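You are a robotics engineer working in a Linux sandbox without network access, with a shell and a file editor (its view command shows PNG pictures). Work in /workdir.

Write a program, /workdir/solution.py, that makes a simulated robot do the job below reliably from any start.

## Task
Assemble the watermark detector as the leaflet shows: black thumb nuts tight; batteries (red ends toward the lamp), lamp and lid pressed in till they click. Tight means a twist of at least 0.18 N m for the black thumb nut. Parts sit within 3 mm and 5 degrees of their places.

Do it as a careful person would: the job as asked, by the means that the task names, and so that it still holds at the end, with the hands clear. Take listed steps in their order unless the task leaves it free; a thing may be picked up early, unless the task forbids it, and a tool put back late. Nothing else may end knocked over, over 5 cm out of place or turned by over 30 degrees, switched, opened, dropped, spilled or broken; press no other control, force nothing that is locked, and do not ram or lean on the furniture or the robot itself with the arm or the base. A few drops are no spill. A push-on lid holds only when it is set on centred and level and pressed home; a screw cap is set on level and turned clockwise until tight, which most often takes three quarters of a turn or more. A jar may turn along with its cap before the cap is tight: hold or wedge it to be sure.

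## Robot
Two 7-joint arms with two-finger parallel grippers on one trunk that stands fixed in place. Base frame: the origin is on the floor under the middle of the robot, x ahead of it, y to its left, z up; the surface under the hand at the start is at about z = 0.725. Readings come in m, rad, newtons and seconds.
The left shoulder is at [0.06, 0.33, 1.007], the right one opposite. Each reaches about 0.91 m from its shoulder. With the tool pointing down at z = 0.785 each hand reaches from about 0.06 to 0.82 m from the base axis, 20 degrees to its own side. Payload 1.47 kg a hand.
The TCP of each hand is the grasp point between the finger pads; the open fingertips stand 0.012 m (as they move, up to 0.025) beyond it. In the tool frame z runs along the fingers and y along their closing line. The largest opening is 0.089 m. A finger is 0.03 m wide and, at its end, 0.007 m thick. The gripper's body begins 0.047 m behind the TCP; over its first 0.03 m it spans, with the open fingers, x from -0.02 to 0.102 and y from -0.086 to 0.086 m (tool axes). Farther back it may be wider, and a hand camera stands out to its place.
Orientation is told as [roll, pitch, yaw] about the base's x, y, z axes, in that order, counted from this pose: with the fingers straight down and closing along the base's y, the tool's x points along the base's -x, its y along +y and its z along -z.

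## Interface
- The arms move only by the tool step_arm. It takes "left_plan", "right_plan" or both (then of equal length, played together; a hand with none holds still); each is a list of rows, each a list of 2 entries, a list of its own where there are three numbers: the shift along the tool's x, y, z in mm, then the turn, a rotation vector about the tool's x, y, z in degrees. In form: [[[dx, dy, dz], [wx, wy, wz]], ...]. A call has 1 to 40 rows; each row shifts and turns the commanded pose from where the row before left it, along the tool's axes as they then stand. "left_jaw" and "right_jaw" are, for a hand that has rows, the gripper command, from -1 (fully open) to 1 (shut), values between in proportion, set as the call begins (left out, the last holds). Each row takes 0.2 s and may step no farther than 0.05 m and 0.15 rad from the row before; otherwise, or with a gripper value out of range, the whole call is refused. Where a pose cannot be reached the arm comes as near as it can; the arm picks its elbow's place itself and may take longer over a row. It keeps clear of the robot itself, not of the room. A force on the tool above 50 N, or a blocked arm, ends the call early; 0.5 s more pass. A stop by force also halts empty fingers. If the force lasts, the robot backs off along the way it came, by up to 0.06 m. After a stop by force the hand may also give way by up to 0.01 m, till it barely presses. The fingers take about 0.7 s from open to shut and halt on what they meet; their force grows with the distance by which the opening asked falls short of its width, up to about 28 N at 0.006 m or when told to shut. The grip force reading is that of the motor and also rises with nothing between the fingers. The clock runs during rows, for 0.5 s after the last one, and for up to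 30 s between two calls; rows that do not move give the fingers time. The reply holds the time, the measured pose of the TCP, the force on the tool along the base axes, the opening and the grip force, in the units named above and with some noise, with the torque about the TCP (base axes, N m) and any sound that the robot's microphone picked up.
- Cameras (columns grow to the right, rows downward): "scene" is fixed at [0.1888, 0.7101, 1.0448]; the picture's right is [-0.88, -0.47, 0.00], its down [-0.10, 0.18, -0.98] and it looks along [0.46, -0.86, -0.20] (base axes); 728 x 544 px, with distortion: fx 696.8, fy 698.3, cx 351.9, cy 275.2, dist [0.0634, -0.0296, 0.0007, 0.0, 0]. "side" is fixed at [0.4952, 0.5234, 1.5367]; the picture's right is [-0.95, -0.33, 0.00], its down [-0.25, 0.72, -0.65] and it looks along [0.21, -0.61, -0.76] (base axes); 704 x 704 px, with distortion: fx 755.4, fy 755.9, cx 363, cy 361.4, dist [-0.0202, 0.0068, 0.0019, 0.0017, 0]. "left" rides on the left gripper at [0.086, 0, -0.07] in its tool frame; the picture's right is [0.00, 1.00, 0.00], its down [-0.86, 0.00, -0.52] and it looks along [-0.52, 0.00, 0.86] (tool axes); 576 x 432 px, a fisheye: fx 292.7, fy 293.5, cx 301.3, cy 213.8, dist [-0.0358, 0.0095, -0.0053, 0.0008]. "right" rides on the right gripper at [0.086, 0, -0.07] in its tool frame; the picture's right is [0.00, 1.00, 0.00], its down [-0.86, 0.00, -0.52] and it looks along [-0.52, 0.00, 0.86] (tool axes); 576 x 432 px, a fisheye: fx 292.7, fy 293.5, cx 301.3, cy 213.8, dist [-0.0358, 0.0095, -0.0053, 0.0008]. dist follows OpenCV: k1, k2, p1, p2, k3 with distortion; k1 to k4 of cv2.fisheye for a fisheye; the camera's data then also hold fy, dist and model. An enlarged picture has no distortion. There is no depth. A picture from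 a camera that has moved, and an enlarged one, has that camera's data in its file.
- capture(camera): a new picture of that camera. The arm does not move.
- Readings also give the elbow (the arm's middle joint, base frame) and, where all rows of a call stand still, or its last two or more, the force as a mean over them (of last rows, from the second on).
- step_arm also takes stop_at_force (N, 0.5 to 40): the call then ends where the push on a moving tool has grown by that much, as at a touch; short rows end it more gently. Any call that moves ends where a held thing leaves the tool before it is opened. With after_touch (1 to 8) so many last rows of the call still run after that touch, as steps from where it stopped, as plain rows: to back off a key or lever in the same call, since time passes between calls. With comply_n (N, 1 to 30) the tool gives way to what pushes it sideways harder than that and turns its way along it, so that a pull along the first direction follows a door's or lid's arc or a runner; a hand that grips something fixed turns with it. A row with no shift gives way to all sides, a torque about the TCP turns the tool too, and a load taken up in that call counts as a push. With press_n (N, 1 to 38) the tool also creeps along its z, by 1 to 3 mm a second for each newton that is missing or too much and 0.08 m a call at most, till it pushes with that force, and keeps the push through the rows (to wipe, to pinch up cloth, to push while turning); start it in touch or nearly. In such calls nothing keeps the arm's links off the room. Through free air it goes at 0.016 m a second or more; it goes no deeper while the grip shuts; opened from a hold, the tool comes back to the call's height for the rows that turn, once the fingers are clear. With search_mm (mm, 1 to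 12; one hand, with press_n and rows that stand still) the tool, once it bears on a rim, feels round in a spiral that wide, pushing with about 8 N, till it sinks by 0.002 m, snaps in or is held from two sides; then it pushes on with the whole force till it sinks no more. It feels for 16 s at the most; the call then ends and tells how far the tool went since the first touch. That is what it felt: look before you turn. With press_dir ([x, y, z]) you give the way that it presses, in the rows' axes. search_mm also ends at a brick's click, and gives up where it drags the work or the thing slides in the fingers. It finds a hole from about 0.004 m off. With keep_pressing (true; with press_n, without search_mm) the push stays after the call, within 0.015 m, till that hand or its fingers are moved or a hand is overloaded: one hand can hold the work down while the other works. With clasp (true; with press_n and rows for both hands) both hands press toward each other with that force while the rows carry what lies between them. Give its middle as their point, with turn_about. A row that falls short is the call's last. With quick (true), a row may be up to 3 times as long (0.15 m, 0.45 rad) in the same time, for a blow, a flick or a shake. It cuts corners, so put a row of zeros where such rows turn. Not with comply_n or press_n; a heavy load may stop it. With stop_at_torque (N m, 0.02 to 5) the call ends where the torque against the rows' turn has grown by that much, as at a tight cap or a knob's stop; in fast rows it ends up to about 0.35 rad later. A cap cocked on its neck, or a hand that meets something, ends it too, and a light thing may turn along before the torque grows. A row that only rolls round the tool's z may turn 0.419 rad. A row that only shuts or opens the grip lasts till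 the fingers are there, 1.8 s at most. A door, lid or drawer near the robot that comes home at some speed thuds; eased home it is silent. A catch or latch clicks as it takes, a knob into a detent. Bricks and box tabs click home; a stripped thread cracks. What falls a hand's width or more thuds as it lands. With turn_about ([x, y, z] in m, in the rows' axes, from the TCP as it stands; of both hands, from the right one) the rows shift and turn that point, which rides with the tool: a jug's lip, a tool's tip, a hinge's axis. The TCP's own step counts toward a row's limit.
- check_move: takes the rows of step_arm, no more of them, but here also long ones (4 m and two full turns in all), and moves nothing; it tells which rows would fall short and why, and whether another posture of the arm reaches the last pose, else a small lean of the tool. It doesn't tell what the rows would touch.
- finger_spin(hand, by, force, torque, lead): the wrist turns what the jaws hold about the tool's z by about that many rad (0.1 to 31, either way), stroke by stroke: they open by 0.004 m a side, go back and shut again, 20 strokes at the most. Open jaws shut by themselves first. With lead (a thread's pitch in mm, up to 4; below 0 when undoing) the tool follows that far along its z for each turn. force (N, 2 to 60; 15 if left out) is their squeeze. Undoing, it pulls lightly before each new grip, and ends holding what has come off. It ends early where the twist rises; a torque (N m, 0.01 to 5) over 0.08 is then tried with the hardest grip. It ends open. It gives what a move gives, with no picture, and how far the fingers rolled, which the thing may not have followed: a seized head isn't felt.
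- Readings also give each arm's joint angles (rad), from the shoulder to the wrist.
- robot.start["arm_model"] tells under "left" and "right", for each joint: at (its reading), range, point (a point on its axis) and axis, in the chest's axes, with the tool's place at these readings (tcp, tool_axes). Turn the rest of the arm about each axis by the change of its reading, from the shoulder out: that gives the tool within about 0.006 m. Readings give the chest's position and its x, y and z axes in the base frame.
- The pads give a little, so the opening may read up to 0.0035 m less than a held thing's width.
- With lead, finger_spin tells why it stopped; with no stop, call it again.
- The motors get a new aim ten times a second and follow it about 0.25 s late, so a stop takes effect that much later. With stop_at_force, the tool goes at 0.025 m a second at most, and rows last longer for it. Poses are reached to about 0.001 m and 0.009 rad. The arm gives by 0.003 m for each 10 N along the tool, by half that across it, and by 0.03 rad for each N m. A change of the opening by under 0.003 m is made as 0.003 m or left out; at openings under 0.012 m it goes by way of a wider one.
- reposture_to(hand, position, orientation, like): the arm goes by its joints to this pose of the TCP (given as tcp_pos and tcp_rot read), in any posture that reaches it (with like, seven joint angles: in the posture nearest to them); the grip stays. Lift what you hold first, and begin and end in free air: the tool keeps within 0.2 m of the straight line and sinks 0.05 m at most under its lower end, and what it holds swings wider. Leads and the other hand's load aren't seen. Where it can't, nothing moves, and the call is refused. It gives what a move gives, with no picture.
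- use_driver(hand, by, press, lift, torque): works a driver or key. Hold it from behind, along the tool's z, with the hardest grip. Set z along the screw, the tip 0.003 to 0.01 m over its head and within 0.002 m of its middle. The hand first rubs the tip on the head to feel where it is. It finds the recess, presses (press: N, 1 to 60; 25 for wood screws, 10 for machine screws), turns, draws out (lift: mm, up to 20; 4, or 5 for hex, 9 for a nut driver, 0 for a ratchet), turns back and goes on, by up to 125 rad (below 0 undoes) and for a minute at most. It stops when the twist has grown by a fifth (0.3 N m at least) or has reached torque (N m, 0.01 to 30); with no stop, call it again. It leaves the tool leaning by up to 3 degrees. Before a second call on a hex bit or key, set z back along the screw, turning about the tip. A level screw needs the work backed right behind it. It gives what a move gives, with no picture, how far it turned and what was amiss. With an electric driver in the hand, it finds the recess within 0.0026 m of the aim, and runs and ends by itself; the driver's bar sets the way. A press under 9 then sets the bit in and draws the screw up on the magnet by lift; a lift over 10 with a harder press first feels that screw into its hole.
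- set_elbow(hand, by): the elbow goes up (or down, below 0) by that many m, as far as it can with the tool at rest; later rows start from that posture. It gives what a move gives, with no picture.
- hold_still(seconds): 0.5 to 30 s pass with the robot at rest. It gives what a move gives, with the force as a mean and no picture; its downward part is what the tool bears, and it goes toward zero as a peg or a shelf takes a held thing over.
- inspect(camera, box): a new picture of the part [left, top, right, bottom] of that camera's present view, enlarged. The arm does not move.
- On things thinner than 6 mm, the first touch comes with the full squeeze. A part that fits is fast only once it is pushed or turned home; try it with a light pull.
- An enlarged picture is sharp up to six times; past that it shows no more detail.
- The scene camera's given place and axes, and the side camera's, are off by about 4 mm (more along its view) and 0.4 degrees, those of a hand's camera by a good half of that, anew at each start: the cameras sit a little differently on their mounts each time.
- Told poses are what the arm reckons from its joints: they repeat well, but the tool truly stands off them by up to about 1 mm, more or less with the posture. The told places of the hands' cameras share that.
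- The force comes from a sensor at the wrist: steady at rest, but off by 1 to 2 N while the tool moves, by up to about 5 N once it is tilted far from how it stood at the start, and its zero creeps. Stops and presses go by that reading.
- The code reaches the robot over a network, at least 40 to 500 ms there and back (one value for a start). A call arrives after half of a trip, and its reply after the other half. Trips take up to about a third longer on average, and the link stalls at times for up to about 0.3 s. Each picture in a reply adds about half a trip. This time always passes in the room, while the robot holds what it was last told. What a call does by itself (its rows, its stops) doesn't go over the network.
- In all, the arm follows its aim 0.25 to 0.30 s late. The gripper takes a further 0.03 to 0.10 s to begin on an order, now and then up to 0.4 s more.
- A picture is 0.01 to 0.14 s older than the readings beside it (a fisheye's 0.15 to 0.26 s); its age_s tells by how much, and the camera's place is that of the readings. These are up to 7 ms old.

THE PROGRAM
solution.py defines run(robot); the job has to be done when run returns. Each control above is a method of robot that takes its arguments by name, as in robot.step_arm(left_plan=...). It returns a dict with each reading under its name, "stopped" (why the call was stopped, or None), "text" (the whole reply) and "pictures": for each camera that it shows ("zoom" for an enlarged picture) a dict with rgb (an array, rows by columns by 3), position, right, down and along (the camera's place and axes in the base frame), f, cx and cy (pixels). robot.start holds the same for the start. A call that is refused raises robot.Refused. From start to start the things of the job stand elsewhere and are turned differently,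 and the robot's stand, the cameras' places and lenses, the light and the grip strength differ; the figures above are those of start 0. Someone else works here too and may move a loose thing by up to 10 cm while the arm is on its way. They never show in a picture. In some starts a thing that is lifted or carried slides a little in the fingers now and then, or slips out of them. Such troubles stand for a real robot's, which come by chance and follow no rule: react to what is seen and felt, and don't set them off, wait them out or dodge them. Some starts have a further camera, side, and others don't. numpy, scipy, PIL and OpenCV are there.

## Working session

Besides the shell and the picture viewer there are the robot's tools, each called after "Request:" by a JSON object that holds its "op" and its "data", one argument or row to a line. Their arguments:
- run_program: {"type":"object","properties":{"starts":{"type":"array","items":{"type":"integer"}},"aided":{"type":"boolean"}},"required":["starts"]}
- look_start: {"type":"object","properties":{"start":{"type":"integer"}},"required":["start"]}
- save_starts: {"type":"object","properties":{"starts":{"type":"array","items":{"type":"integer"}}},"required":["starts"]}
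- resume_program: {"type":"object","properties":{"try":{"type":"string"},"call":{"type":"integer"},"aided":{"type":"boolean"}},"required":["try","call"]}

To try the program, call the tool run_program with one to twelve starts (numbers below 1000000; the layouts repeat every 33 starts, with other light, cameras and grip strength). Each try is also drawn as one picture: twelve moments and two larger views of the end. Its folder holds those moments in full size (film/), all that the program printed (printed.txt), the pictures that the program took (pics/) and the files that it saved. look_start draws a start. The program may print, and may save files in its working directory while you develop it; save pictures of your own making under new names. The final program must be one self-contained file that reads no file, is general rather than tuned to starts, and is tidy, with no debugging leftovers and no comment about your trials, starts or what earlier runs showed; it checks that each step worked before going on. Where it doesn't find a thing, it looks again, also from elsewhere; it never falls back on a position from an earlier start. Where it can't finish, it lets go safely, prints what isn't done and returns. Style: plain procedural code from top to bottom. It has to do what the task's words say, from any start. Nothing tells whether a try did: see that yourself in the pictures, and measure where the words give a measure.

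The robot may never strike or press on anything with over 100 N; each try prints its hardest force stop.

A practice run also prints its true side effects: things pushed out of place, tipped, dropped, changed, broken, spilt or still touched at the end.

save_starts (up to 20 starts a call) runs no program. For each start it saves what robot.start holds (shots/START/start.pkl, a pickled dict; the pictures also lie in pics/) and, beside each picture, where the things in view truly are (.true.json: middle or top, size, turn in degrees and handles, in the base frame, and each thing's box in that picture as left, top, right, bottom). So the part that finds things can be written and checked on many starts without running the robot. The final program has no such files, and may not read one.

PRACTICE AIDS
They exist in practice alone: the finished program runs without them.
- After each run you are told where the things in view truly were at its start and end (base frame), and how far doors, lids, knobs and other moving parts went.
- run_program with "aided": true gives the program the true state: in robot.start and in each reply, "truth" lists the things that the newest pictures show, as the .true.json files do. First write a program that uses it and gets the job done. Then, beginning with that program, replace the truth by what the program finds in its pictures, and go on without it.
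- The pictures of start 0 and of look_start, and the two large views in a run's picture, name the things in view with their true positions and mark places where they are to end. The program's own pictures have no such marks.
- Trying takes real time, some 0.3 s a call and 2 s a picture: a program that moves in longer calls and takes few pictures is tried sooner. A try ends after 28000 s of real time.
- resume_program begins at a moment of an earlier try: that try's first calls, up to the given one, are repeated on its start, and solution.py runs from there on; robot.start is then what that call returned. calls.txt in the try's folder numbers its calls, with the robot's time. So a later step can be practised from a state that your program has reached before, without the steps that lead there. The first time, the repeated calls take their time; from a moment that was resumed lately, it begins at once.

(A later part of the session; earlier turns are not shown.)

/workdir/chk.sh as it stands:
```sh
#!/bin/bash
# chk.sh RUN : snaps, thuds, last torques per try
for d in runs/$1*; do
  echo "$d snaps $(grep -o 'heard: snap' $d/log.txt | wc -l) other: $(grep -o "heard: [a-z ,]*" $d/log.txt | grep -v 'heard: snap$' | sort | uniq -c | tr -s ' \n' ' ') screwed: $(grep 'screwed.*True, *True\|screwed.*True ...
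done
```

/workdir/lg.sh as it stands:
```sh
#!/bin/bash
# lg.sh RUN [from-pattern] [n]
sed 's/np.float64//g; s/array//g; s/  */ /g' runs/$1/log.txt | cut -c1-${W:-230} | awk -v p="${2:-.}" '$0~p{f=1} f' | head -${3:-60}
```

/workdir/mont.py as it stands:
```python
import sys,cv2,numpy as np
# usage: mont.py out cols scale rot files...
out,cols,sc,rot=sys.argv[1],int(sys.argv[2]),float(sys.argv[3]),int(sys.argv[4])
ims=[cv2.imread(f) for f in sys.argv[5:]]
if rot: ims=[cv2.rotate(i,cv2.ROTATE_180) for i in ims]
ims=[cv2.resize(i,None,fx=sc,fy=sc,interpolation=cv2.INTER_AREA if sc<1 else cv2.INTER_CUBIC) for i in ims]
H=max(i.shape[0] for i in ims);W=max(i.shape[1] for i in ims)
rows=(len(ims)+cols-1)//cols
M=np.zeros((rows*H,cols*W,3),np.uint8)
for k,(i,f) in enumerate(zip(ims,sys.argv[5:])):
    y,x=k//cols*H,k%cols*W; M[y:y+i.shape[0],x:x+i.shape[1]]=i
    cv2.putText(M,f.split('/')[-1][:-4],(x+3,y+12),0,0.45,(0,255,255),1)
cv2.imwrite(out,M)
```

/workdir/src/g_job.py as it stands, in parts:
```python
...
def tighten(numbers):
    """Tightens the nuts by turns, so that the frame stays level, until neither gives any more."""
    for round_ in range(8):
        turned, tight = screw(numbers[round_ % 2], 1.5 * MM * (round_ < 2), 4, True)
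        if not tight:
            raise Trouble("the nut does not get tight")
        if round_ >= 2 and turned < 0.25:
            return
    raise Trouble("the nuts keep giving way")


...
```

Request:
{"op": "run_program", "data": {
  "starts": [185,186,187,188,189,190,191,192,193,194,195,196]
}}

```text
start 185: the program ran to its end; ended at 1182 s after 645 calls; force stops 0; side effects: none; picture: runs/039_start185/film.png
truly, at the start (base frame, m): detector base middle [0.516, 0.189, 0.758], turned 86.0 degrees; stamp plate middle [0.535, -0.053, 0.729], turned -90.0 degrees; clear acrylic block middle [0.576, -0.236, 0.735], turned -66.0 degrees; blue clamp frame middle [0.695, -0.087, 0.74], turned -96.0 degrees; green filter slide middle [0.789, 0.139, 0.756], turned -65.0 degrees; black thumb nut middle [0.649, -0.235, 0.731], turned -172.0 degrees; black thumb nut middle [0.638, 0.049, 0.731], turned 116.0 degrees; orange lamp plug middle [0.653, 0.117, 0.741], turned -80.0 degrees; battery middle [0.741, 0.306, 0.736], turned -102.0 degrees; battery middle [0.792, 0.295, 0.736], turned -102.0 degrees; grey battery lid middle [0.639, 0.283, 0.734], turned 141.0 degrees
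truly, at the end (base frame, m): detector base middle [0.514, 0.091, 0.758], turned 100.0 degrees; stamp plate middle [0.503, 0.152, 0.751], turned -80.0 degrees; clear acrylic block middle [0.503, 0.152, 0.765], turned -80.0 degrees; blue clamp frame middle [0.503, 0.153, 0.778], turned -80.0 degrees; green filter slide middle [0.51, 0.114, 0.768], turned -80.0 degrees; black thumb nut middle [0.467, 0.146, 0.787], turned 5.0 degrees; black thumb nut middle [0.54, 0.159, 0.787], turned -42.0 degrees; orange lamp plug middle [0.514, 0.091, 0.763], turned 100.0 degrees; battery middle [0.534, 0.032, 0.754], turned 100.0 degrees; battery middle [0.515, 0.029, 0.754], turned 99.0 degrees; grey battery lid middle [0.525, 0.031, 0.756], turned -80.0 degrees; green index tab middle [0.57, -0.47, 0.738], turned -88.0 degrees; orange index tab middle [0.57, -0.405, 0.738], turned -99.0 degrees; comb rail middle [0.64, -0.543, 0.759], turned 0.0 degrees; red index tab middle [0.645, -0.47, 0.738], turned -83.0 degrees; purple index tab middle [0.645, -0.405, 0.738], turned -81.0 degrees
[1178 p10] The detector is assembled.

start 186: the program ran to its end; ended at 932 s after 539 calls; force stops 0; side effects: none; picture: runs/039_start186/film.png
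truly, at the start (base frame, m): detector base middle [0.551, 0.022, 0.758], turned -26.0 degrees; stamp plate middle [0.537, -0.237, 0.729], turned -83.0 degrees; clear acrylic block middle [0.539, -0.332, 0.735], turned -71.0 degrees; blue clamp frame middle [0.688, -0.276, 0.74], turned -88.0 degrees; green filter slide middle [0.724, 0.143, 0.756], turned -125.0 degrees; black thumb nut middle [0.657, -0.151, 0.731], turned 146.0 degrees; black thumb nut middle [0.716, -0.087, 0.731], turned 1.0 degrees; orange lamp plug middle [0.757, 0.032, 0.741], turned -78.0 degrees; battery middle [0.699, 0.22, 0.736], turned -90.0 degrees; battery middle [0.751, 0.22, 0.736], turned -90.0 degrees; grey battery lid middle [0.577, 0.232, 0.734], turned -101.0 degrees; battery rest middle [0.725, 0.22, 0.729], turned -90.0 degrees; filter holder middle [0.724, 0.143, 0.735], turned -35.0 degrees; orange index tab middle [0.52, -0.455, 0.738], turned -99.0 degrees; frame rest middle [0.688, -0.276, 0.731], turned -88.0 degrees; purple index tab middle [0.595, -0.455, 0.738], turned -81.0 degrees
truly, at the end (base frame, m): detector base middle [0.553, 0.021, 0.758], turned -26.0 degrees; stamp plate middle [0.609, -0.006, 0.751], turned -26.0 degrees; clear acrylic block middle [0.609, -0.006, 0.765], turned -26.0 degrees; blue clamp frame middle [0.609, -0.006, 0.778], turned -26.0 degrees; green filter slide middle [0.574, 0.011, 0.768], turned 154.0 degrees; black thumb nut middle [0.593, -0.039, 0.787], turned 20.0 degrees; black thumb nut middle [0.625, 0.027, 0.787], turned 167.0 degrees; orange lamp plug middle [0.553, 0.021, 0.763], turned -26.0 degrees; battery middle [0.501, 0.056, 0.754], turned -25.0 degrees; battery middle [0.493, 0.039, 0.754], turned -26.0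 degrees; grey battery lid middle [0.497, 0.048, 0.756], turned 154.0 degrees; orange index tab middle [0.52, -0.455, 0.738], turned -99.0 degrees; green index tab middle [0.52, -0.52, 0.738], turned -88.0 degrees; purple index tab middle [0.595, -0.455, 0.738], turned -81.0 degrees; red index tab middle [0.595, -0.52, 0.738], turned -83.0 degrees; comb rail middle [0.59, -0.593, 0.759], turned 0.0 degrees
[112 p1] Trouble: the right hand was stopped on its way (stopped in row 6 (right hand): the held thing left the tool; the commanded pose is now the measured one)
[928 p10] The detector is assembled.

start 187: the program ran to its end; ended at 988 s after 522 calls; force stops 0; side effects: none; picture: runs/039_start187/film.png
truly, at the start (base frame, m): detector base middle [0.556, -0.205, 0.758], turned 7.0 degrees; stamp plate middle [0.559, -0.336, 0.729], turned -85.0 degrees; clear acrylic block middle [0.606, -0.445, 0.735], turned -66.0 degrees; blue clamp frame middle [0.661, -0.351, 0.74], turned -102.0 degrees; green filter slide middle [0.624, -0.023, 0.756], turned -63.0 degrees; black thumb nut middle [0.702, -0.499, 0.731], turned -3.0 degrees; black thumb nut middle [0.459, -0.349, 0.731], turned 61.0 degrees; orange lamp plug middle [0.705, 0.019, 0.741], turned -45.0 degrees; battery middle [0.617, 0.147, 0.736], turned -127.0 degrees; battery middle [0.658, 0.116, 0.736], turned -127.0 degrees; grey battery lid middle [0.487, -0.08, 0.734], turned 178.0 degrees; filter holder middle [0.624, -0.023, 0.735], turned 27.0 degrees; battery rest middle [0.637, 0.132, 0.729], turned -127.0 degrees
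truly, at the end (base frame, m): detector base middle [0.557, -0.204, 0.758], turned 7.0 degrees; stamp plate middle [0.619, -0.197, 0.751], turned -174.0 degrees; clear acrylic block middle [0.619, -0.197, 0.765], turned -173.0 degrees; blue clamp frame middle [0.619, -0.198, 0.778], turned 7.0 degrees; green filter slide middle [0.581, -0.202, 0.768], turned -173.0 degrees; black thumb nut middle [0.615, -0.16, 0.787], turned -67.0 degrees; black thumb nut middle [0.624, -0.234, 0.787], turned 26.0 degrees; orange lamp plug middle [0.557, -0.204, 0.763], turned 7.0 degrees; battery middle [0.497, -0.221, 0.754], turned 7.0 degrees; battery middle [0.495, -0.202, 0.754], turned 7.0 degrees; grey battery lid middle [0.496, -0.212, 0.756], turned -173.0 degrees; orange index tab middle [0.52, -0.555, 0.738], turned -99.0 degrees; green index tab middle [0.52, -0.62, 0.738], turned -88.0 degrees; purple index tab middle [0.595, -0.555, 0.738], turned -81.0 degrees; red index tab middle [0.595, -0.62, 0.738], turned -83.0 degrees; frame rest middle [0.661, -0.351, 0.731], turned -102.0 degrees
[984 p10] The detector is assembled.

start 188: the program ran to its end; ended at 1072 s after 588 calls; force stops 0; side effects: none; picture: runs/039_start188/film.png
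truly, at the start (base frame, m): detector base middle [0.514, -0.06, 0.758], turned 166.0 degrees; stamp plate middle [0.579, -0.288, 0.729], turned -82.0 degrees; clear acrylic block middle [0.464, -0.318, 0.735], turned -102.0 degrees; blue clamp frame middle [0.745, -0.291, 0.74], turned -101.0 degrees; green filter slide middle [0.731, 0.014, 0.756], turned -105.0 degrees; black thumb nut middle [0.62, -0.186, 0.731], turned 121.0 degrees; black thumb nut middle [0.647, -0.425, 0.731], turned -117.0 degrees; orange lamp plug middle [0.494, 0.046, 0.741], turned -84.0 degrees; battery middle [0.592, 0.224, 0.736], turned -113.0 degrees; battery middle [0.64, 0.204, 0.736], turned -113.0 degrees; grey battery lid middle [0.697, -0.069, 0.734], turned 59.0 degrees; battery rest middle [0.615, 0.214, 0.729], turned -113.0 degrees; filter holder middle [0.731, 0.014, 0.735], turned -15.0 degrees
truly, at the end (base frame, m): detector base middle [0.514, -0.06, 0.758], turned 166.0 degrees; stamp plate middle [0.453, -0.045, 0.751], turned -13.0 degrees; clear acrylic block middle [0.453, -0.045, 0.765], turned -14.0 degrees; blue clamp frame middle [0.454, -0.045, 0.778], turned -14.0 degrees; green filter slide middle [0.491, -0.054, 0.768], turned -13.0 degrees; black thumb nut middle [0.444, -0.081, 0.787], turned -1.0 degrees; black thumb nut middle [0.462, -0.009, 0.787], turned -180.0 degrees; orange lamp plug middle [0.514, -0.06, 0.763], turned 166.0 degrees; battery middle [0.576, -0.065, 0.754], turned 167.0 degrees; battery middle [0.571, -0.084, 0.754], turned 166.0 degrees; grey battery lid middle [0.574, -0.074, 0.756], turned -14.0 degrees; orange index tab middle [0.52, -0.505, 0.738], turned -99.0 degrees; green index tab middle [0.52, -0.57, 0.738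], turned -88.0 degrees; purple index tab middle [0.595, -0.505, 0.738], turned -81.0 degrees; red index tab middle [0.595, -0.57, 0.738], turned -83.0 degrees; comb rail middle [0.59, -0.643, 0.759], turned 0.0 degrees
[241 p3] Trouble: the right hand was stopped on its way (stopped in row 4 (right hand): the held thing left the tool; the commanded pose is now the measured one)
[424 p4] Trouble: the right hand was stopped on its way (stopped in row 12 (right hand): the held thing left the tool; the commanded pose is now the measured one)
[871 p7] Trouble: the left hand was stopped on its way (stopped in row 11 (left hand): the held thing left the tool; the commanded pose is now the measured one)
[1015 p9] Trouble: the grey battery lid is not where it was
[1068 p10] The detector is assembled.

start 189: the program ran to its end; ended at 1158 s after 602 calls; force stops 0; side effects: none; picture: runs/039_start189/film.png
truly, at the start (base frame, m): detector base middle [0.459, 0.079, 0.758], turned 20.0 degrees; stamp plate middle [0.46, -0.137, 0.729], turned -55.0 degrees; clear acrylic block middle [0.357, -0.169, 0.735], turned -96.0 degrees; blue clamp frame middle [0.599, -0.07, 0.74], turned -63.0 degrees; green filter slide middle [0.614, 0.29, 0.756], turned -115.0 degrees; black thumb nut middle [0.576, -0.147, 0.731], turned 3.0 degrees; black thumb nut middle [0.463, -0.038, 0.731], turned 83.0 degrees; orange lamp plug middle [0.628, 0.126, 0.741], turned -95.0 degrees; battery middle [0.446, 0.324, 0.736], turned -79.0 degrees; battery middle [0.497, 0.334, 0.736], turned -79.0 degrees; grey battery lid middle [0.366, 0.239, 0.734], turned 11.0 degrees; battery rest middle [0.47, 0.329, 0.729], turned -79.0 degrees; filter holder middle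 [0.614, 0.29, 0.735], turned -25.0 degrees; frame rest middle [0.599, -0.07, 0.731], turned -63.0 degrees; orange index tab middle [0.42, -0.355, 0.738], turned -99.0 degrees; purple index tab middle [0.495, -0.355, 0.738], turned -82.0 degrees
truly, at the end (base frame, m): detector base middle [0.46, 0.077, 0.758], turned 19.0 degrees; stamp plate middle [0.519, 0.097, 0.751], turned -161.0 degrees; clear acrylic block middle [0.519, 0.097, 0.765], turned -161.0 degrees; blue clamp frame middle [0.519, 0.098, 0.778], turned -161.0 degrees; green filter slide middle [0.482, 0.084, 0.768], turned 19.0 degrees; black thumb nut middle [0.507, 0.132, 0.787], turned -8.0 degrees; black thumb nut middle [0.531, 0.062, 0.787], turned -5.0 degrees; orange lamp plug middle [0.46, 0.077, 0.763], turned 19.0 degrees; battery middle [0.405, 0.049, 0.754], turned 19.0 degrees; battery middle [0.399, 0.067, 0.754], turned 19.0 degrees; grey battery lid middle [0.402, 0.058, 0.756], turned -162.0 degrees; green index tab middle [0.42, -0.42, 0.738], turned -88.0 degrees; comb rail middle [0.49, -0.493, 0.759], turned 0.0 degrees; orange index tab middle [0.42, -0.355, 0.738], turned -99.0 degrees; comb rail middle [0.49, -0.537, 0.759], turned 0.0 degrees; red index tab middle [0.495, -0.42, 0.738], turned -83.0 degrees
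[907 p9] Trouble: the left hand was stopped on its way (stopped in row 11 (left hand): the held thing left the tool; the commanded pose is now the measured one)
[950 p9] Trouble: the grey battery lid lies otherwise than it seemed
[966 p9] Trouble: the grey battery lid lies otherwise than it seemed
[972 p9] Trouble: the grey battery lid can't be gripped as it seems to lie
[1154 p10] The detector is assembled.

start 190: the program ran to its end; ended at 880 s after 499 calls; force stops 0; side effects: none; picture: runs/039_start190/film.png
truly, at the start (base frame, m): detector base middle [0.659, -0.007, 0.758], turned -95.0 degrees; stamp plate middle [0.559, -0.158, 0.729], turned -87.0 degrees; clear acrylic block middle [0.671, -0.284, 0.735], turned -75.0 degrees; blue clamp frame middle [0.673, -0.196, 0.74], turned -71.0 degrees; green filter slide middle [0.668, 0.265, 0.756], turned -91.0 degrees; black thumb nut middle [0.545, -0.066, 0.731], turned -90.0 degrees; black thumb nut middle [0.446, -0.079, 0.731], turned -149.0 degrees; orange lamp plug middle [0.627, 0.156, 0.741], turned -32.0 degrees; battery middle [0.743, 0.31, 0.736], turned -64.0 degrees; battery middle [0.79, 0.333, 0.736], turned -64.0 degrees; grey battery lid middle [0.47, 0.074, 0.734], turned -25.0 degrees; filter holder middle [0.668, 0.265, 0.735], turned -1.0 degrees; orange index tab middle [0.52, -0.405, 0.738], turned -99.0 degrees; frame rest middle [0.673, -0.196, 0.731], turned -71.0 degrees; purple index tab middle [0.595, -0.405, 0.738], turned -81.0 degrees; green index tab middle [0.52, -0.47, 0.738], turned -88.0 degrees
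truly, at the end (base frame, m): detector base middle [0.658, -0.007, 0.758], turned -96.0 degrees; stamp plate middle [0.652, -0.069, 0.751], turned -96.0 degrees; clear acrylic block middle [0.652, -0.069, 0.765], turned -96.0 degrees; blue clamp frame middle [0.653, -0.07, 0.778], turned -96.0 degrees; green filter slide middle [0.656, -0.03, 0.768], turned -96.0 degrees; black thumb nut middle [0.689, -0.073, 0.787], turned -161.0 degrees; black thumb nut middle [0.615, -0.065, 0.787], turned -165.0 degrees; orange lamp plug middle [0.658, -0.007, 0.763], turned -96.0 degrees; battery middle [0.655, 0.055, 0.754], turned -96.0 degrees; battery middle [0.674, 0.053, 0.754], turned -95.0 degrees; grey battery lid middle [0.665, 0.054, 0.758], turned 84.0 degrees; green index tab middle [0.52, -0.47, 0.738], turned -88.0 degrees; orange index tab middle [0.52, -0.405, 0.738], turned -99.0 degrees; comb rail middle [0.59, -0.543, 0.759], turned 0.0 degrees; red index tab middle [0.595, -0.47, 0.738], turned -83.0 degrees; purple index tab middle [0.595, -0.405, 0.738], turned -81.0 degrees
[876 p10] The detector is assembled.

start 191: the program ran to its end; ended at 874 s after 511 calls; force stops 0; side effects: none; picture: runs/039_start191/film.png
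truly, at the start (base frame, m): detector base middle [0.582, -0.09, 0.758], turned 179.0 degrees; stamp plate middle [0.407, -0.169, 0.729], turned -60.0 degrees; clear acrylic block middle [0.596, -0.389, 0.735], turned -82.0 degrees; blue clamp frame middle [0.625, -0.286, 0.74], turned -118.0 degrees; green filter slide middle [0.645, 0.02, 0.756], turned -93.0 degrees; black thumb nut middle [0.732, -0.36, 0.731], turned -52.0 degrees; black thumb nut middle [0.503, -0.407, 0.731], turned 15.0 degrees; orange lamp plug middle [0.542, 0.053, 0.741], turned -38.0 degrees; battery middle [0.651, 0.169, 0.736], turned -81.0 degrees; battery middle [0.702, 0.177, 0.736], turned -81.0 degrees; grey battery lid middle [0.453, 0.068, 0.734], turned 36.0 degrees; orange index tab middle [0.47, -0.505, 0.738], turned -99.0 degrees; frame rest middle [0.625, -0.286, 0.731], turned -118.0 degrees; purple index tab middle [0.545, -0.505, 0.738], turned -81.0 degrees; filter holder middle [0.645, 0.02, 0.735], turned -3.0 degrees; battery rest middle [0.676, 0.173, 0.729], turned -81.0 degrees
truly, at the end (base frame, m): detector base middle [0.581, -0.09, 0.758], turned 179.0 degrees; stamp plate middle [0.518, -0.089, 0.751], turned -1.0 degrees; clear acrylic block middle [0.518, -0.089, 0.765], turned -1.0 degrees; blue clamp frame middle [0.518, -0.089, 0.778], turned 180.0 degrees; green filter slide middle [0.557, -0.089, 0.768], turned -1.0 degrees; black thumb nut middle [0.517, -0.126, 0.787], turned -79.0 degrees; black thumb nut middle [0.519, -0.052, 0.787], turned -56.0 degrees; orange lamp plug middle [0.58, -0.09, 0.763], turned 179.0 degrees; battery middle [0.642, -0.081, 0.754], turned 179.0 degrees; battery middle [0.642, -0.1, 0.754], turned 179.0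 degrees; grey battery lid middle [0.642, -0.091, 0.756], turned -1.0 degrees; orange index tab middle [0.47, -0.505, 0.738], turned -99.0 degrees; green index tab middle [0.47, -0.57, 0.738], turned -88.0 degrees; purple index tab middle [0.545, -0.505, 0.738], turned -81.0 degrees; red index tab middle [0.545, -0.57, 0.738], turned -83.0 degrees; comb rail middle [0.54, -0.643, 0.759], turned 0.0 degrees
[870 p10] The detector is assembled.

start 192: the program ran to its end; ended at 1092 s after 568 calls; force stops 0; side effects: none; picture: runs/039_start192/film.png
truly, at the start (base frame, m): detector base middle [0.583, -0.127, 0.758], turned 153.0 degrees; stamp plate middle [0.552, -0.306, 0.729], turned -66.0 degrees; clear acrylic block middle [0.53, -0.409, 0.735], turned -100.0 degrees; blue clamp frame middle [0.748, -0.349, 0.74], turned -86.0 degrees; green filter slide middle [0.759, -0.028, 0.756], turned -92.0 degrees; black thumb nut middle [0.753, -0.213, 0.731], turned 71.0 degrees; black thumb nut middle [0.684, -0.416, 0.731], turned -12.0 degrees; orange lamp plug middle [0.587, 0.075, 0.741], turned -47.0 degrees; battery middle [0.72, 0.174, 0.736], turned -109.0 degrees; battery middle [0.769, 0.156, 0.736], turned -109.0 degrees; grey battery lid middle [0.509, 0.034, 0.734], turned -157.0 degrees; battery rest middle [0.743, 0.165, 0.729], turned -109.0 degrees
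truly, at the end (base frame, m): detector base middle [0.563, -0.09, 0.758], turned -132.0 degrees; stamp plate middle [0.521, -0.136, 0.751], turned 48.0 degrees; clear acrylic block middle [0.521, -0.136, 0.765], turned 48.0 degrees; blue clamp frame middle [0.521, -0.135, 0.778], turned -132.0 degrees; green filter slide middle [0.547, -0.107, 0.768], turned -132.0 degrees; black thumb nut middle [0.548, -0.161, 0.787], turned -88.0 degrees; black thumb nut middle [0.493, -0.111, 0.787], turned -98.0 degrees; orange lamp plug middle [0.562, -0.09, 0.763], turned -132.0 degrees; battery middle [0.611, -0.051, 0.754], turned -133.0 degrees; battery middle [0.597, -0.038, 0.754], turned -132.0 degrees; grey battery lid middle [0.604, -0.044, 0.756], turned -132.0 degrees; orange index tab middle [0.57, -0.555, 0.738], turned -99.0 degrees; green index tab middle [0.57, -0.62, 0.738], turned -88.0 degrees; purple index tab middle [0.645, -0.555, 0.738], turned -81.0 degrees; red index tab middle [0.645, -0.62, 0.738], turned -83.0 degrees; comb rail middle [0.64, -0.693, 0.759], turned 0.0 degrees
[1087 p10] The detector is assembled.

start 193: the program ran to its end; ended at 1178 s after 594 calls; force stops 0; side effects: none; picture: runs/039_start193/film.png
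truly, at the start (base frame, m): detector base middle [0.537, 0.057, 0.758], turned -144.0 degrees; stamp plate middle [0.483, -0.115, 0.729], turned -50.0 degrees; clear acrylic block middle [0.618, -0.261, 0.735], turned -117.0 degrees; blue clamp frame middle [0.658, -0.172, 0.74], turned -72.0 degrees; green filter slide middle [0.729, 0.248, 0.756], turned -78.0 degrees; black thumb nut middle [0.66, -0.331, 0.731], turned -140.0 degrees; black thumb nut middle [0.715, -0.031, 0.731], turned 99.0 degrees; orange lamp plug middle [0.697, 0.17, 0.741], turned -49.0 degrees; battery middle [0.543, 0.292, 0.736], turned -63.0 degrees; battery middle [0.589, 0.316, 0.736], turned -63.0 degrees; grey battery lid middle [0.715, 0.072, 0.734], turned 28.0 degrees; battery rest middle [0.565, 0.304, 0.729], turned -63.0 degrees; filter holder middle [0.729, 0.248, 0.735], turned 12.0 degrees; frame rest middle [0.658, -0.172, 0.731], turned -72.0 degrees
truly, at the end (base frame, m): detector base middle [0.536, 0.056, 0.758], turned -144.0 degrees; stamp plate middle [0.486, 0.019, 0.751], turned 36.0 degrees; clear acrylic block middle [0.485, 0.019, 0.765], turned -144.0 degrees; blue clamp frame middle [0.485, 0.019, 0.778], turned 36.0 degrees; green filter slide middle [0.517, 0.041, 0.768], turned -144.0 degrees; black thumb nut middle [0.463, 0.049, 0.787], turned 77.0 degrees; black thumb nut middle [0.507, -0.011, 0.787], turned -36.0 degrees; orange lamp plug middle [0.536, 0.055, 0.763], turned -144.0 degrees; battery middle [0.591, 0.084, 0.754], turned -143.0 degrees; battery middle [0.58, 0.099, 0.754], turned -144.0 degrees; grey battery lid middle [0.585, 0.092, 0.756], turned 36.0 degrees; green index tab middle [0.52, -0.47, 0.738], turned -88.0 degrees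; orange index tab middle [0.52, -0.405, 0.738], turned -99.0 degrees; comb rail middle [0.59, -0.543, 0.759], turned 0.0 degrees; red index tab middle [0.595, -0.47, 0.738], turned -83.0 degrees; purple index tab middle [0.595, -0.405, 0.738], turned -82.0 degrees
[954 p7] Trouble: the left hand was stopped on its way (stopped in row 16 (left hand): the held thing left the tool; the commanded pose is now the measured one)
[1174 p10] The detector is assembled.

start 194: the program ran to its end; ended at 1251 s after 698 calls; force stops 0; side effects: none; picture: runs/039_start194/film.png
truly, at the start (base frame, m): detector base middle [0.658, -0.099, 0.758], turned 133.0 degrees; stamp plate middle [0.463, -0.184, 0.729], turned -115.0 degrees; clear acrylic block middle [0.494, -0.349, 0.735], turned -98.0 degrees; blue clamp frame middle [0.676, -0.325, 0.74], turned -75.0 degrees; green filter slide middle [0.728, 0.096, 0.756], turned -126.0 degrees; black thumb nut middle [0.56, -0.343, 0.731], turned -62.0 degrees; black thumb nut middle [0.713, -0.433, 0.731], turned 48.0 degrees; orange lamp plug middle [0.53, 0.119, 0.741], turned -81.0 degrees; battery middle [0.593, 0.227, 0.736], turned -108.0 degrees; battery middle [0.643, 0.211, 0.736], turned -108.0 degrees; grey battery lid middle [0.49, -0.056, 0.734], turned -127.0 degrees; frame rest middle [0.676, -0.325, 0.731], turned -75.0 degrees; orange index tab middle [0.52, -0.505, 0.738], turned -99.0 degrees; purple index tab middle [0.595, -0.505, 0.738], turned -81.0 degrees; battery rest middle [0.617, 0.219, 0.729], turned -108.0 degrees; blue index tab middle [0.67, -0.505, 0.738], turned -98.0 degrees
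truly, at the end (base frame, m): detector base middle [0.605, -0.016, 0.758], turned 99.0 degrees; stamp plate middle [0.594, 0.046, 0.751], turned 100.0 degrees; clear acrylic block middle [0.595, 0.045, 0.765], turned -81.0 degrees; blue clamp frame middle [0.595, 0.045, 0.778], turned -81.0 degrees; green filter slide middle [0.601, 0.007, 0.768], turned 99.0 degrees; black thumb nut middle [0.631, 0.051, 0.787], turned 20.0 degrees; black thumb nut middle [0.558, 0.039, 0.787], turned 50.0 degrees; orange lamp plug middle [0.605, -0.016, 0.763], turned 99.0 degrees; battery middle [0.605, -0.078, 0.754], turned 99.0 degrees; battery middle [0.624, -0.075, 0.754], turned 99.0 degrees; grey battery lid middle [0.615, -0.077, 0.756], turned 99.0 degrees; orange index tab middle [0.52, -0.505, 0.738], turned -99.0 degrees; green index tab middle [0.52, -0.57, 0.738], turned -88.0 degrees; purple index tab middle [0.595, -0.505, 0.738], turned -81.0 degrees; red index tab middle [0.595, -0.57, 0.738], turned -83.0 degrees; comb rail middle [0.59, -0.643, 0.759], turned 0.0 degrees
[468 p4] Trouble: the black thumb nut is not where it was
[887 p5] Trouble: the nuts keep giving way
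[1246 p10] The detector is assembled.

start 195: the program ran to its end; ended at 1180 s after 572 calls; force stops 0; side effects: none; picture: runs/039_start195/film.png
truly, at the start (base frame, m): detector base middle [0.702, -0.023, 0.758], turned -96.0 degrees; stamp plate middle [0.523, -0.156, 0.729], turned -77.0 degrees; clear acrylic block middle [0.676, -0.19, 0.735], turned -86.0 degrees; blue clamp frame middle [0.783, -0.189, 0.74], turned -72.0 degrees; green filter slide middle [0.766, 0.181, 0.756], turned -80.0 degrees; black thumb nut middle [0.605, -0.176, 0.731], turned -36.0 degrees; black thumb nut middle [0.668, -0.279, 0.731], turned -7.0 degrees; orange lamp plug middle [0.669, 0.169, 0.741], turned -73.0 degrees; battery middle [0.67, 0.263, 0.736], turned -93.0 degrees; battery middle [0.722, 0.26, 0.736], turned -93.0 degrees; grey battery lid middle [0.52, -0.051, 0.734], turned 100.0 degrees; orange index tab middle [0.57, -0.455, 0.738], turned -99.0 degrees
truly, at the end (base frame, m): detector base middle [0.642, -0.027, 0.758], turned -96.0 degrees; stamp plate middle [0.636, -0.089, 0.751], turned -96.0 degrees; clear acrylic block middle [0.636, -0.089, 0.765], turned 84.0 degrees; blue clamp frame middle [0.635, -0.09, 0.778], turned -95.0 degrees; green filter slide middle [0.64, -0.051, 0.768], turned -96.0 degrees; black thumb nut middle [0.672, -0.093, 0.787], turned 127.0 degrees; black thumb nut middle [0.599, -0.086, 0.787], turned -119.0 degrees; orange lamp plug middle [0.642, -0.027, 0.763], turned -96.0 degrees; battery middle [0.639, 0.035, 0.754], turned -95.0 degrees; battery middle [0.658, 0.033, 0.754], turned -96.0 degrees; grey battery lid middle [0.648, 0.034, 0.758], turned 84.0 degrees; orange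 index tab middle [0.57, -0.455, 0.738], turned -99.0 degrees; green index tab middle [0.57, -0.52, 0.738], turned -88.0 degrees; purple index tab middle [0.645, -0.455, 0.738], turned -81.0 degrees; red index tab middle [0.645, -0.52, 0.738], turned -83.0 degrees; comb rail middle [0.64, -0.593, 0.759], turned 0.0 degrees
[165 p1] Trouble: the fingers met something on the way down to the clear acrylic block
[175 p1] Trouble: the clear acrylic block is not where it was
[219 p1] Trouble: the right hand was stopped on its way (stopped in row 5 (right hand): the held thing left the tool; the commanded pose is now the measured one)
[490 p4] Trouble: the black thumb nut is not where it was
[975 p7] Trouble: the left hand was stopped on its way (stopped in row 7 (left hand): the held thing left the tool; the commanded pose is now the measured one)
[1175 p10] The detector is assembled.

start 196: the program ran to its end; ended at 1151 s after 589 calls; force stops 0; side effects: none; picture: runs/039_start196/film.png
truly, at the start (base frame, m): detector base middle [0.6, 0.04, 0.758], turned 63.0 degrees; stamp plate middle [0.528, -0.21, 0.729], turned -107.0 degrees; clear acrylic block middle [0.529, -0.298, 0.735], turned -127.0 degrees; blue clamp frame middle [0.67, -0.179, 0.74], turned -63.0 degrees; green filter slide middle [0.642, 0.204, 0.756], turned -85.0 degrees; black thumb nut middle [0.414, -0.009, 0.731], turned 156.0 degrees; black thumb nut middle [0.681, -0.263, 0.731], turned -130.0 degrees; orange lamp plug middle [0.555, 0.225, 0.741], turned -40.0 degrees; battery middle [0.701, 0.291, 0.736], turned -100.0 degrees; battery middle [0.752, 0.281, 0.736], turned -100.0 degrees; grey battery lid middle [0.439, 0.119, 0.734], turned 15.0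 degrees; filter holder middle [0.642, 0.204, 0.735], turned 5.0 degrees; frame rest middle [0.67, -0.179, 0.731], turned -63.0 degrees; orange index tab middle [0.47, -0.405, 0.738], turned -99.0 degrees; purple index tab middle [0.545, -0.405, 0.738], turned -81.0 degrees; blue index tab middle [0.62, -0.405, 0.738], turned -98.0 degrees
truly, at the end (base frame, m): detector base middle [0.583, 0.019, 0.758], turned 92.0 degrees; stamp plate middle [0.581, 0.081, 0.751], turned -88.0 degrees; clear acrylic block middle [0.581, 0.081, 0.765], turned -88.0 degrees; blue clamp frame middle [0.582, 0.082, 0.778], turned -88.0 degrees; green filter slide middle [0.583, 0.042, 0.768], turned 92.0 degrees; black thumb nut middle [0.618, 0.083, 0.787], turned 117.0 degrees; black thumb nut middle [0.544, 0.08, 0.787], turned 13.0 degrees; orange lamp plug middle [0.583, 0.019, 0.763], turned 92.0 degrees; battery middle [0.595, -0.042, 0.754], turned 92.0 degrees; battery middle [0.576, -0.043, 0.754], turned 92.0 degrees; grey battery lid middle [0.585, -0.043, 0.756], turned -88.0 degrees; green index tab middle [0.47, -0.47, 0.738], turned -88.0 degrees; orange index tab middle [0.47, -0.405, 0.738], turned -99.0 degrees; comb rail middle [0.54, -0.543, 0.759], turned 0.0 degrees; red index tab middle [0.545, -0.47, 0.738], turned -83.0 degrees; purple index tab middle [0.545, -0.405, 0.738], turned -81.0 degrees
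[1146 p10] The detector is assembled.
```

```bash
cd /workdir && ./chk.sh 039; W=250 ./lg.sh 039_start194 'STEP 4' 400 | awk '/STEP 5/{exit} 1' | grep -E 'screwed|stop_at_torque|PRINT|STEP|seat_height' | sed 's/np.True_/True/; s/np.False_/False/; s/tcp \[[^ ]* [^ ]* /z /; s/gap 0.0[0-9]* //; s/\[.stopped in row \([0-9]*\).*/STOP \1/; s/play //; s/.stop_at_torque.://' | cut -c1-130 | tail -75
```

```text
runs/039_start185 snaps 4 other:  screwed: 6.52/True 3.26/True 0.20/True  lowers 29 real 1202
runs/039_start186 snaps 4 other:  screwed: 5.60/True 4.07/True 0.00/True  lowers 19 real 1032
runs/039_start187 snaps 4 other:  screwed: 6.49/True 5.37/True 0.05/True  lowers 15 real 1024
runs/039_start188 snaps 4 other:  2 heard: thud  screwed: 9.58/True 5.24/True 0.05/True  lowers 19 real 1146
runs/039_start189 snaps 4 other:  1 heard: thud  screwed: 6.89/True 4.08/True 0.39/True 0.22/True  lowers 22 real 1165
runs/039_start190 snaps 4 other:  screwed: 4.68/True 6.27/True 0.19/True  lowers 17 real 932.
runs/039_start191 snaps 4 other:  screwed: 3.63/True 4.42/True 0.02/True  lowers 19 real 957.
runs/039_start192 snaps 4 other:  screwed: 5.32/True 5.47/True 0.01/True  lowers 24 real 1136
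runs/039_start193 snaps 4 other:  1 heard: thud  screwed: 6.42/True 6.87/True 0.14/True  lowers 24 real 1149
runs/039_start194 snaps 4 other:  screwed: 0.29/True 0.02/True 0.32/True 0.06/True  lowers 21 real 1312
runs/039_start195 snaps 4 other:  screwed: 6.90/True 4.30/True 0.39/True 0.04/True  lowers 15 real 1186
runs/039_start196 snaps 4 other:  screwed: 6.03/True 6.32/True 0.02/True  lowers 24 real 1229
[458 #264] STEP 4 black thumb nut
[468 #267] PRINT Trouble: the black thumb nut is not where it was
[473 #270] STEP 4 black thumb nut
[556 #310] seat_height 5.5394 v067_seat black thumb nut [0.97 0.98 0.98 0.98 0.67 0.99] at [552. 34.52 792.7 ] -77 base 0.92
[668 #371] screwed (4, (0.005539355644870403), (4.539355644870403), False) (28.427999999999997, False)
[670 #373] seat_height 0.6601 v068_seat black thumb nut [0.83 0.83 0.83 0.83 0.66 0.82] at [553.3 35.01 788.11] 103 base 0.95
[726 #400] left 6 { 0.175} z 810.2] F [-0.1, -0.4, 0.9] T [-0.08, 0.06, -0.17] gf 28.0 j7 0.23 STOP 3
[730 #403] screwed (4, 0.0015, 4, True) (7.158999999999999, True)
[782 #427] left 6 { 0.175} z 810.4] F [-2.1, 3.0, 6.0] T [-0.14, 0.04, 0.07] gf 27.7 j7 -0.99 []
[784 #428] left 6 { 0.16499999999999998} z 810.2] F [-0.2, 0.8, 1.4] T [-0.13, 0.01, -0.2] gf 27.7 j7 -0.72 STOP 4
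[788 #431] screwed (3, 0.0015, 4, True) (6.229, True)
[803 #439] left 6 { 0.255} z 808.8] F [1.2, 1.5, 0.9] T [-0.19, 0.02, -0.11] gf 27.7 j7 -2.20 STOP 4
[807 #442] screwed (4, 0.0, 4, True) (0.25299999999999967, True)
[819 #450] left 6 { 0.255} z 808.4] F [-0.7, 0.3, 1.7] T [-0.14, 0.02, -0.2] gf 27.8 j7 -2.15 STOP 5
[823 #453] screwed (3, 0.0, 4, True) (0.29499999999999993, True)
[835 #461] left 6 { 0.285} z 809.1] F [0.2, 0.7, 0.9] T [-0.2, 0.07, -0.13] gf 28.1 j7 -2.18 STOP 4
[839 #464] screwed (4, 0.0, 4, True) (0.26000000000000023, True)
[851 #472] left 6 { 0.245} z 808.4] F [0.0, -0.5, 0.9] T [-0.04, 0.04, -0.19] gf 27.6 j7 -2.13 STOP 5
[855 #475] screwed (3, 0.0, 4, True) (0.30200000000000005, True)
[866 #483] left 6 { 0.27499999999999997} z 808.4] F [-0.5, 1.7, 2.0] T [-0.1, 0.12, -0.14] gf 27.9 j7 -2.17 STOP 5
[871 #486] screwed (4, 0.0, 4, True) (0.26900000000000013, True)
[883 #494] left 6 { 0.235} z 808.1] F [-0.2, 0.4, 0.8] T [-0.11, -0.02, -0.25] gf 28.2 j7 -2.10 STOP 6
[887 #497] screwed (3, 0.0, 4, True) (0.32799999999999985, True)
[887 #497] PRINT Trouble: the nuts keep giving way
[892 #500] STEP 4 black thumb nut
[894 #502] seat_height -0.2948 v069_seat black thumb nut [0.82 0.82 0.82 0.28 0.59 0.81] at [556.69 37.38 786.93] 101 base 0.98
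[906 #510] left 6 { 0.265} z 809.4] F [1.2, 1.4, 0.8] T [0.0, 0.11, -0.08] gf 27.7 j7 -2.15 STOP 5
[911 #513] screwed (4, 0.0015, 4, True) (0.2929999999999997, True)
[924 #523] left 6 { 0.205} z 810.2] F [-0.5, 0.8, 1.0] T [-0.16, 0.02, -0.14] gf 27.8 j7 -2.42 STOP 2
[928 #526] screwed (3, 0.0015, 4, True) (0.02100000000000035, True)
[941 #535] left 6 { 0.265} z 807.8] F [0.7, 0.0, 1.1] T [-0.13, 0.01, -0.1] gf 28.0 j7 -2.11 STOP 6
[945 #538] screwed (4, 0.0, 4, True) (0.32299999999999995, True)
[956 #546] left 6 { 0.22499999999999998} z 809.1] F [-1.7, 1.1, 1.0] T [-0.12, 0.07, -0.14] gf 27.7 j7 -2.37 STOP 3
[960 #549] screwed (3, 0.0, 4, True) (0.05900000000000016, True)
```

```bash
cd /workdir && sed -i 's/if round_ >= 2 and turned < 0.25:/if round_ >= 2 and turned < 0.45:/' src/g_job.py; W=250 ./lg.sh 039_start189 'PRINT Trouble: the left' 70 | grep -v 'calibrated\|STEP\|wide' | sed 's/T \[[^]]*\] gap/gap/; s/grey battery lid/lid/' | cut -c1-210 | head -44
```

```text
[907 #511] PRINT Trouble: the left hand was stopped on its way (stopped in row 11 (left hand): the held thing left the tool; the commanded pose is now the measured one)
[923 #520] fathom ['v071_fathom', 'v072_fathom'] lid [385. 167.4] score 0.8973 (([383.9 , 159.15, 734.5 ]), 'up', ([-0., 0., -1.]), 'heading', -97)
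[923 #520] FOUND lid [383.9 159.15 734.5 ] -97
[923 #520] way ('left', (16.23), 'w', 47, 'grip', ([ -7.04, -0. , -21.02, 0. , 60. , -0. ]), 'part', ([383.9 , 159.15, 734.5 ]), 'goal', (([ 510., -130.]), -80))
[950 #522] sight FAILED v073_sight lid [0.61 0.62 0.85 0.66 0.84] at [383.95 160.12 733.53] -97 base None
[950 #522] PRINT Trouble: the lid lies otherwise than it seemed
[956 #525] way ('left', (0.33), 'w', 47, 'grip', ([ 0. , 0. , 19.55, 180.01, 0. , -0. ]), 'part', ([383.94, 160.12, 733.52]), 'goal', None)
[966 #528] sight FAILED v074_sight lid [0.73 0.82 0.87 0.79 0.85] at [384.18 159.07 735.18] 83 base None
[966 #528] PRINT Trouble: the lid lies otherwise than it seemed
[972 #531] way ('left', (16.23), 'w', 47, 'grip', ([ -7.04, 0. , -21.02, 0. , 60. , -0. ]), 'part', ([384.18, 159.09, 735.21]), 'goal', (([ 510., -130.]), -80))
[972 #531] PRINT Trouble: the lid can't be gripped as it seems to lie
[991 #540] fathom ['v076_fathom', 'v077_fathom'] lid [385. 166.59] score 0.9325 (([383.99, 159.33, 734.5 ]), 'up', ([ 0., 0., -1.]), 'heading', 83)
[991 #540] FOUND lid [383.99 159.33 734.5 ] 83
[991 #540] way ('left', (15.69), 'w', 47, 'grip', ([ 3.25, 0. , -23.97, -0. , -30. , -0. ]), 'part', ([383.99, 159.33, 734.5 ]), 'goal', (([ 510., -130.]), 60))
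[1019 #543] sight v078_sight lid [0.84 0.91 0.77 0.82 0.84] at [384.37 159.88 735.11] 83 base None
[1027 #548] closed tcp [384.4 163. 759. ] F [-0.2, 0.2, 0.6] gap 0.0471 gf 23.6 j7 -0.63
[1042 #552] play left 12 {'stop_at_force': 4} tcp [ 523.4 -108.8 761.5] F [0.0, 0.1, 0.5] gap 0.0467 gf 23.9 j7 1.57 ['stopped in row 11 (left hand): the force on the tool changed by as much as was asked; the c
[1042 #552] lowered True (0.035, 4, 0.003) tcp [ 523.4 -108.8 761.5] F [0.0, 0.1, 0.5] gap 0.0467 gf 23.9 j7 1.57 
[1044 #554] way ('right', (8.05), 'w', 47, 'grip', ([ 7.04, 0. , 21.02, -0. , -120.01, -0. ]), 'part', ([ 511.37, -129.82, 757. ]), 'goal', (([475., -55.]), -60))
[1058 #557] sight v079_sight lid [0.91 0.92 0.54 0.54 0.54 0.23 0.57 0.57 0.96] at [ 509.12 -133.68 757.83] 60 base None
[1065 #562] closed tcp [ 498.8 -151.6 764.8] F [-0.8, 0.2, 0.5] gap 0.0471 gf 23.1 j7 1.18
[1082 #566] play right 12 {'stop_at_force': 4} tcp [479.5 -61.3 754.9] F [-1.7, 0.6, 1.5] gap 0.0471 gf 24.1 j7 -2.35 ['stopped in row 11 (right hand): the force on the tool changed by as much as was asked; the
[1082 #566] lowered True (0.035, 4, 0.003) tcp [479.5 -61.3 754.9] F [-1.7, 0.6, 1.5] gap 0.0471 gf 24.1 j7 -2.35 
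[1085 #568] way ('right', (0.85), 'w', 47, 'grip', ([ 0. , 0. , 19.55, 0. , -180.01, -0. ]), 'part', ([475.96, -55.24, 734.5 ]), 'goal', None)
[1090 #570] sight v080_sight lid [0.91 0.92 0.54 0.9 ] at [475.85 -55.7 734.02] -60 base None
[1097 #574] closed tcp [476. -56.1 754.2] F [-0.3, -0.1, 0.6] gap 0.0467 gf 23.8 j7 -1.25
[1105 #577] measure v081_measure lid [0.06 0.14 0.73 0.73 0.73] at [401.68 56.95 796.18] -161 base 0.86 held [ 1.94 0.17 6.16 0.11 -1.72 0.08] base [459.42 77.4 725.16 18.58]
[1107 #579] measure v082_measure lid [0.7 0.12 0.73 0.73 0.73] at [400.53 58.37 782.21] -161 base 0.89 held [ 1.83 0.02 5.98 0.12 -1.67 0.07] base [459.47 77.45 725.16 18.53]
[1109 #581] measure v083_measure lid [0.7 0.18 0.55 0.71 0.71] at [400.5 58.34 774.57] -161 base 0.92 held [ 1.61 -0.08 6.08 -0.15 -1.19 0.09] base [459.38 77.33 725.22 18.53]
[1119 #588] play right 9 {'stop_at_force': 5} tcp [399.3 57.6 783.3] F [-0.5, 0.3, 1.0] gap 0.0471 gf 23.7 j7 0.73 ['stopped in row 10 (right hand): the force on the tool changed by as much as was asked; the co
[1119 #588] lowered True (0.0175,) tcp [399.3 57.6 783.3] F [-0.5, 0.3, 1.0] gap 0.0471 gf 23.7 j7 0.73 [ 0.06 0.44 0.98 -0.09 -0.13 -0.13]
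[1124 #592] seat_height 0.7506 v084_seat lid [0.83 0.83 0.31 0.84] at [400.82 58.04 757.29] -162 base 0.92
[1136 #594] UNWIND [-1.939, -0.18, 2.623, 2.356, 0.147, 0.641, 0.895]
[1143 #597] unwound [0.063, 0.122, 0.03, 1.778, 0.005, 1.243, 0.878]
[1152 #600] play left 18 {'stop_at_force': 20} tcp [402.3 57.1 789.8] F [-0.5, 0.2, 2.7] gap 0.0 gf 18.0 j7 -1.08 ['heard: snap', 'stopped in row 16 (left hand): the force on the tool changed by as much as was 
[1152 #600] lowered True (0.0175, 20, 0.001) tcp [402.3 57.1 789.8] F [-0.5, 0.2, 2.7] gap 0.0 gf 18.0 j7 -1.08 
[1154 #601] PRINT The detector is assembled.
[1158 #602] real seconds 1165.6314
```

```bash
cd /workdir && python3 mont.py /tmp/m.png 4 0.75 0 runs/039_start189/v07[1-4]*.jpg runs/039_start189/v07[6-8]*.jpg runs/039_start189/v080*.jpg
```

```text
(no output)
```

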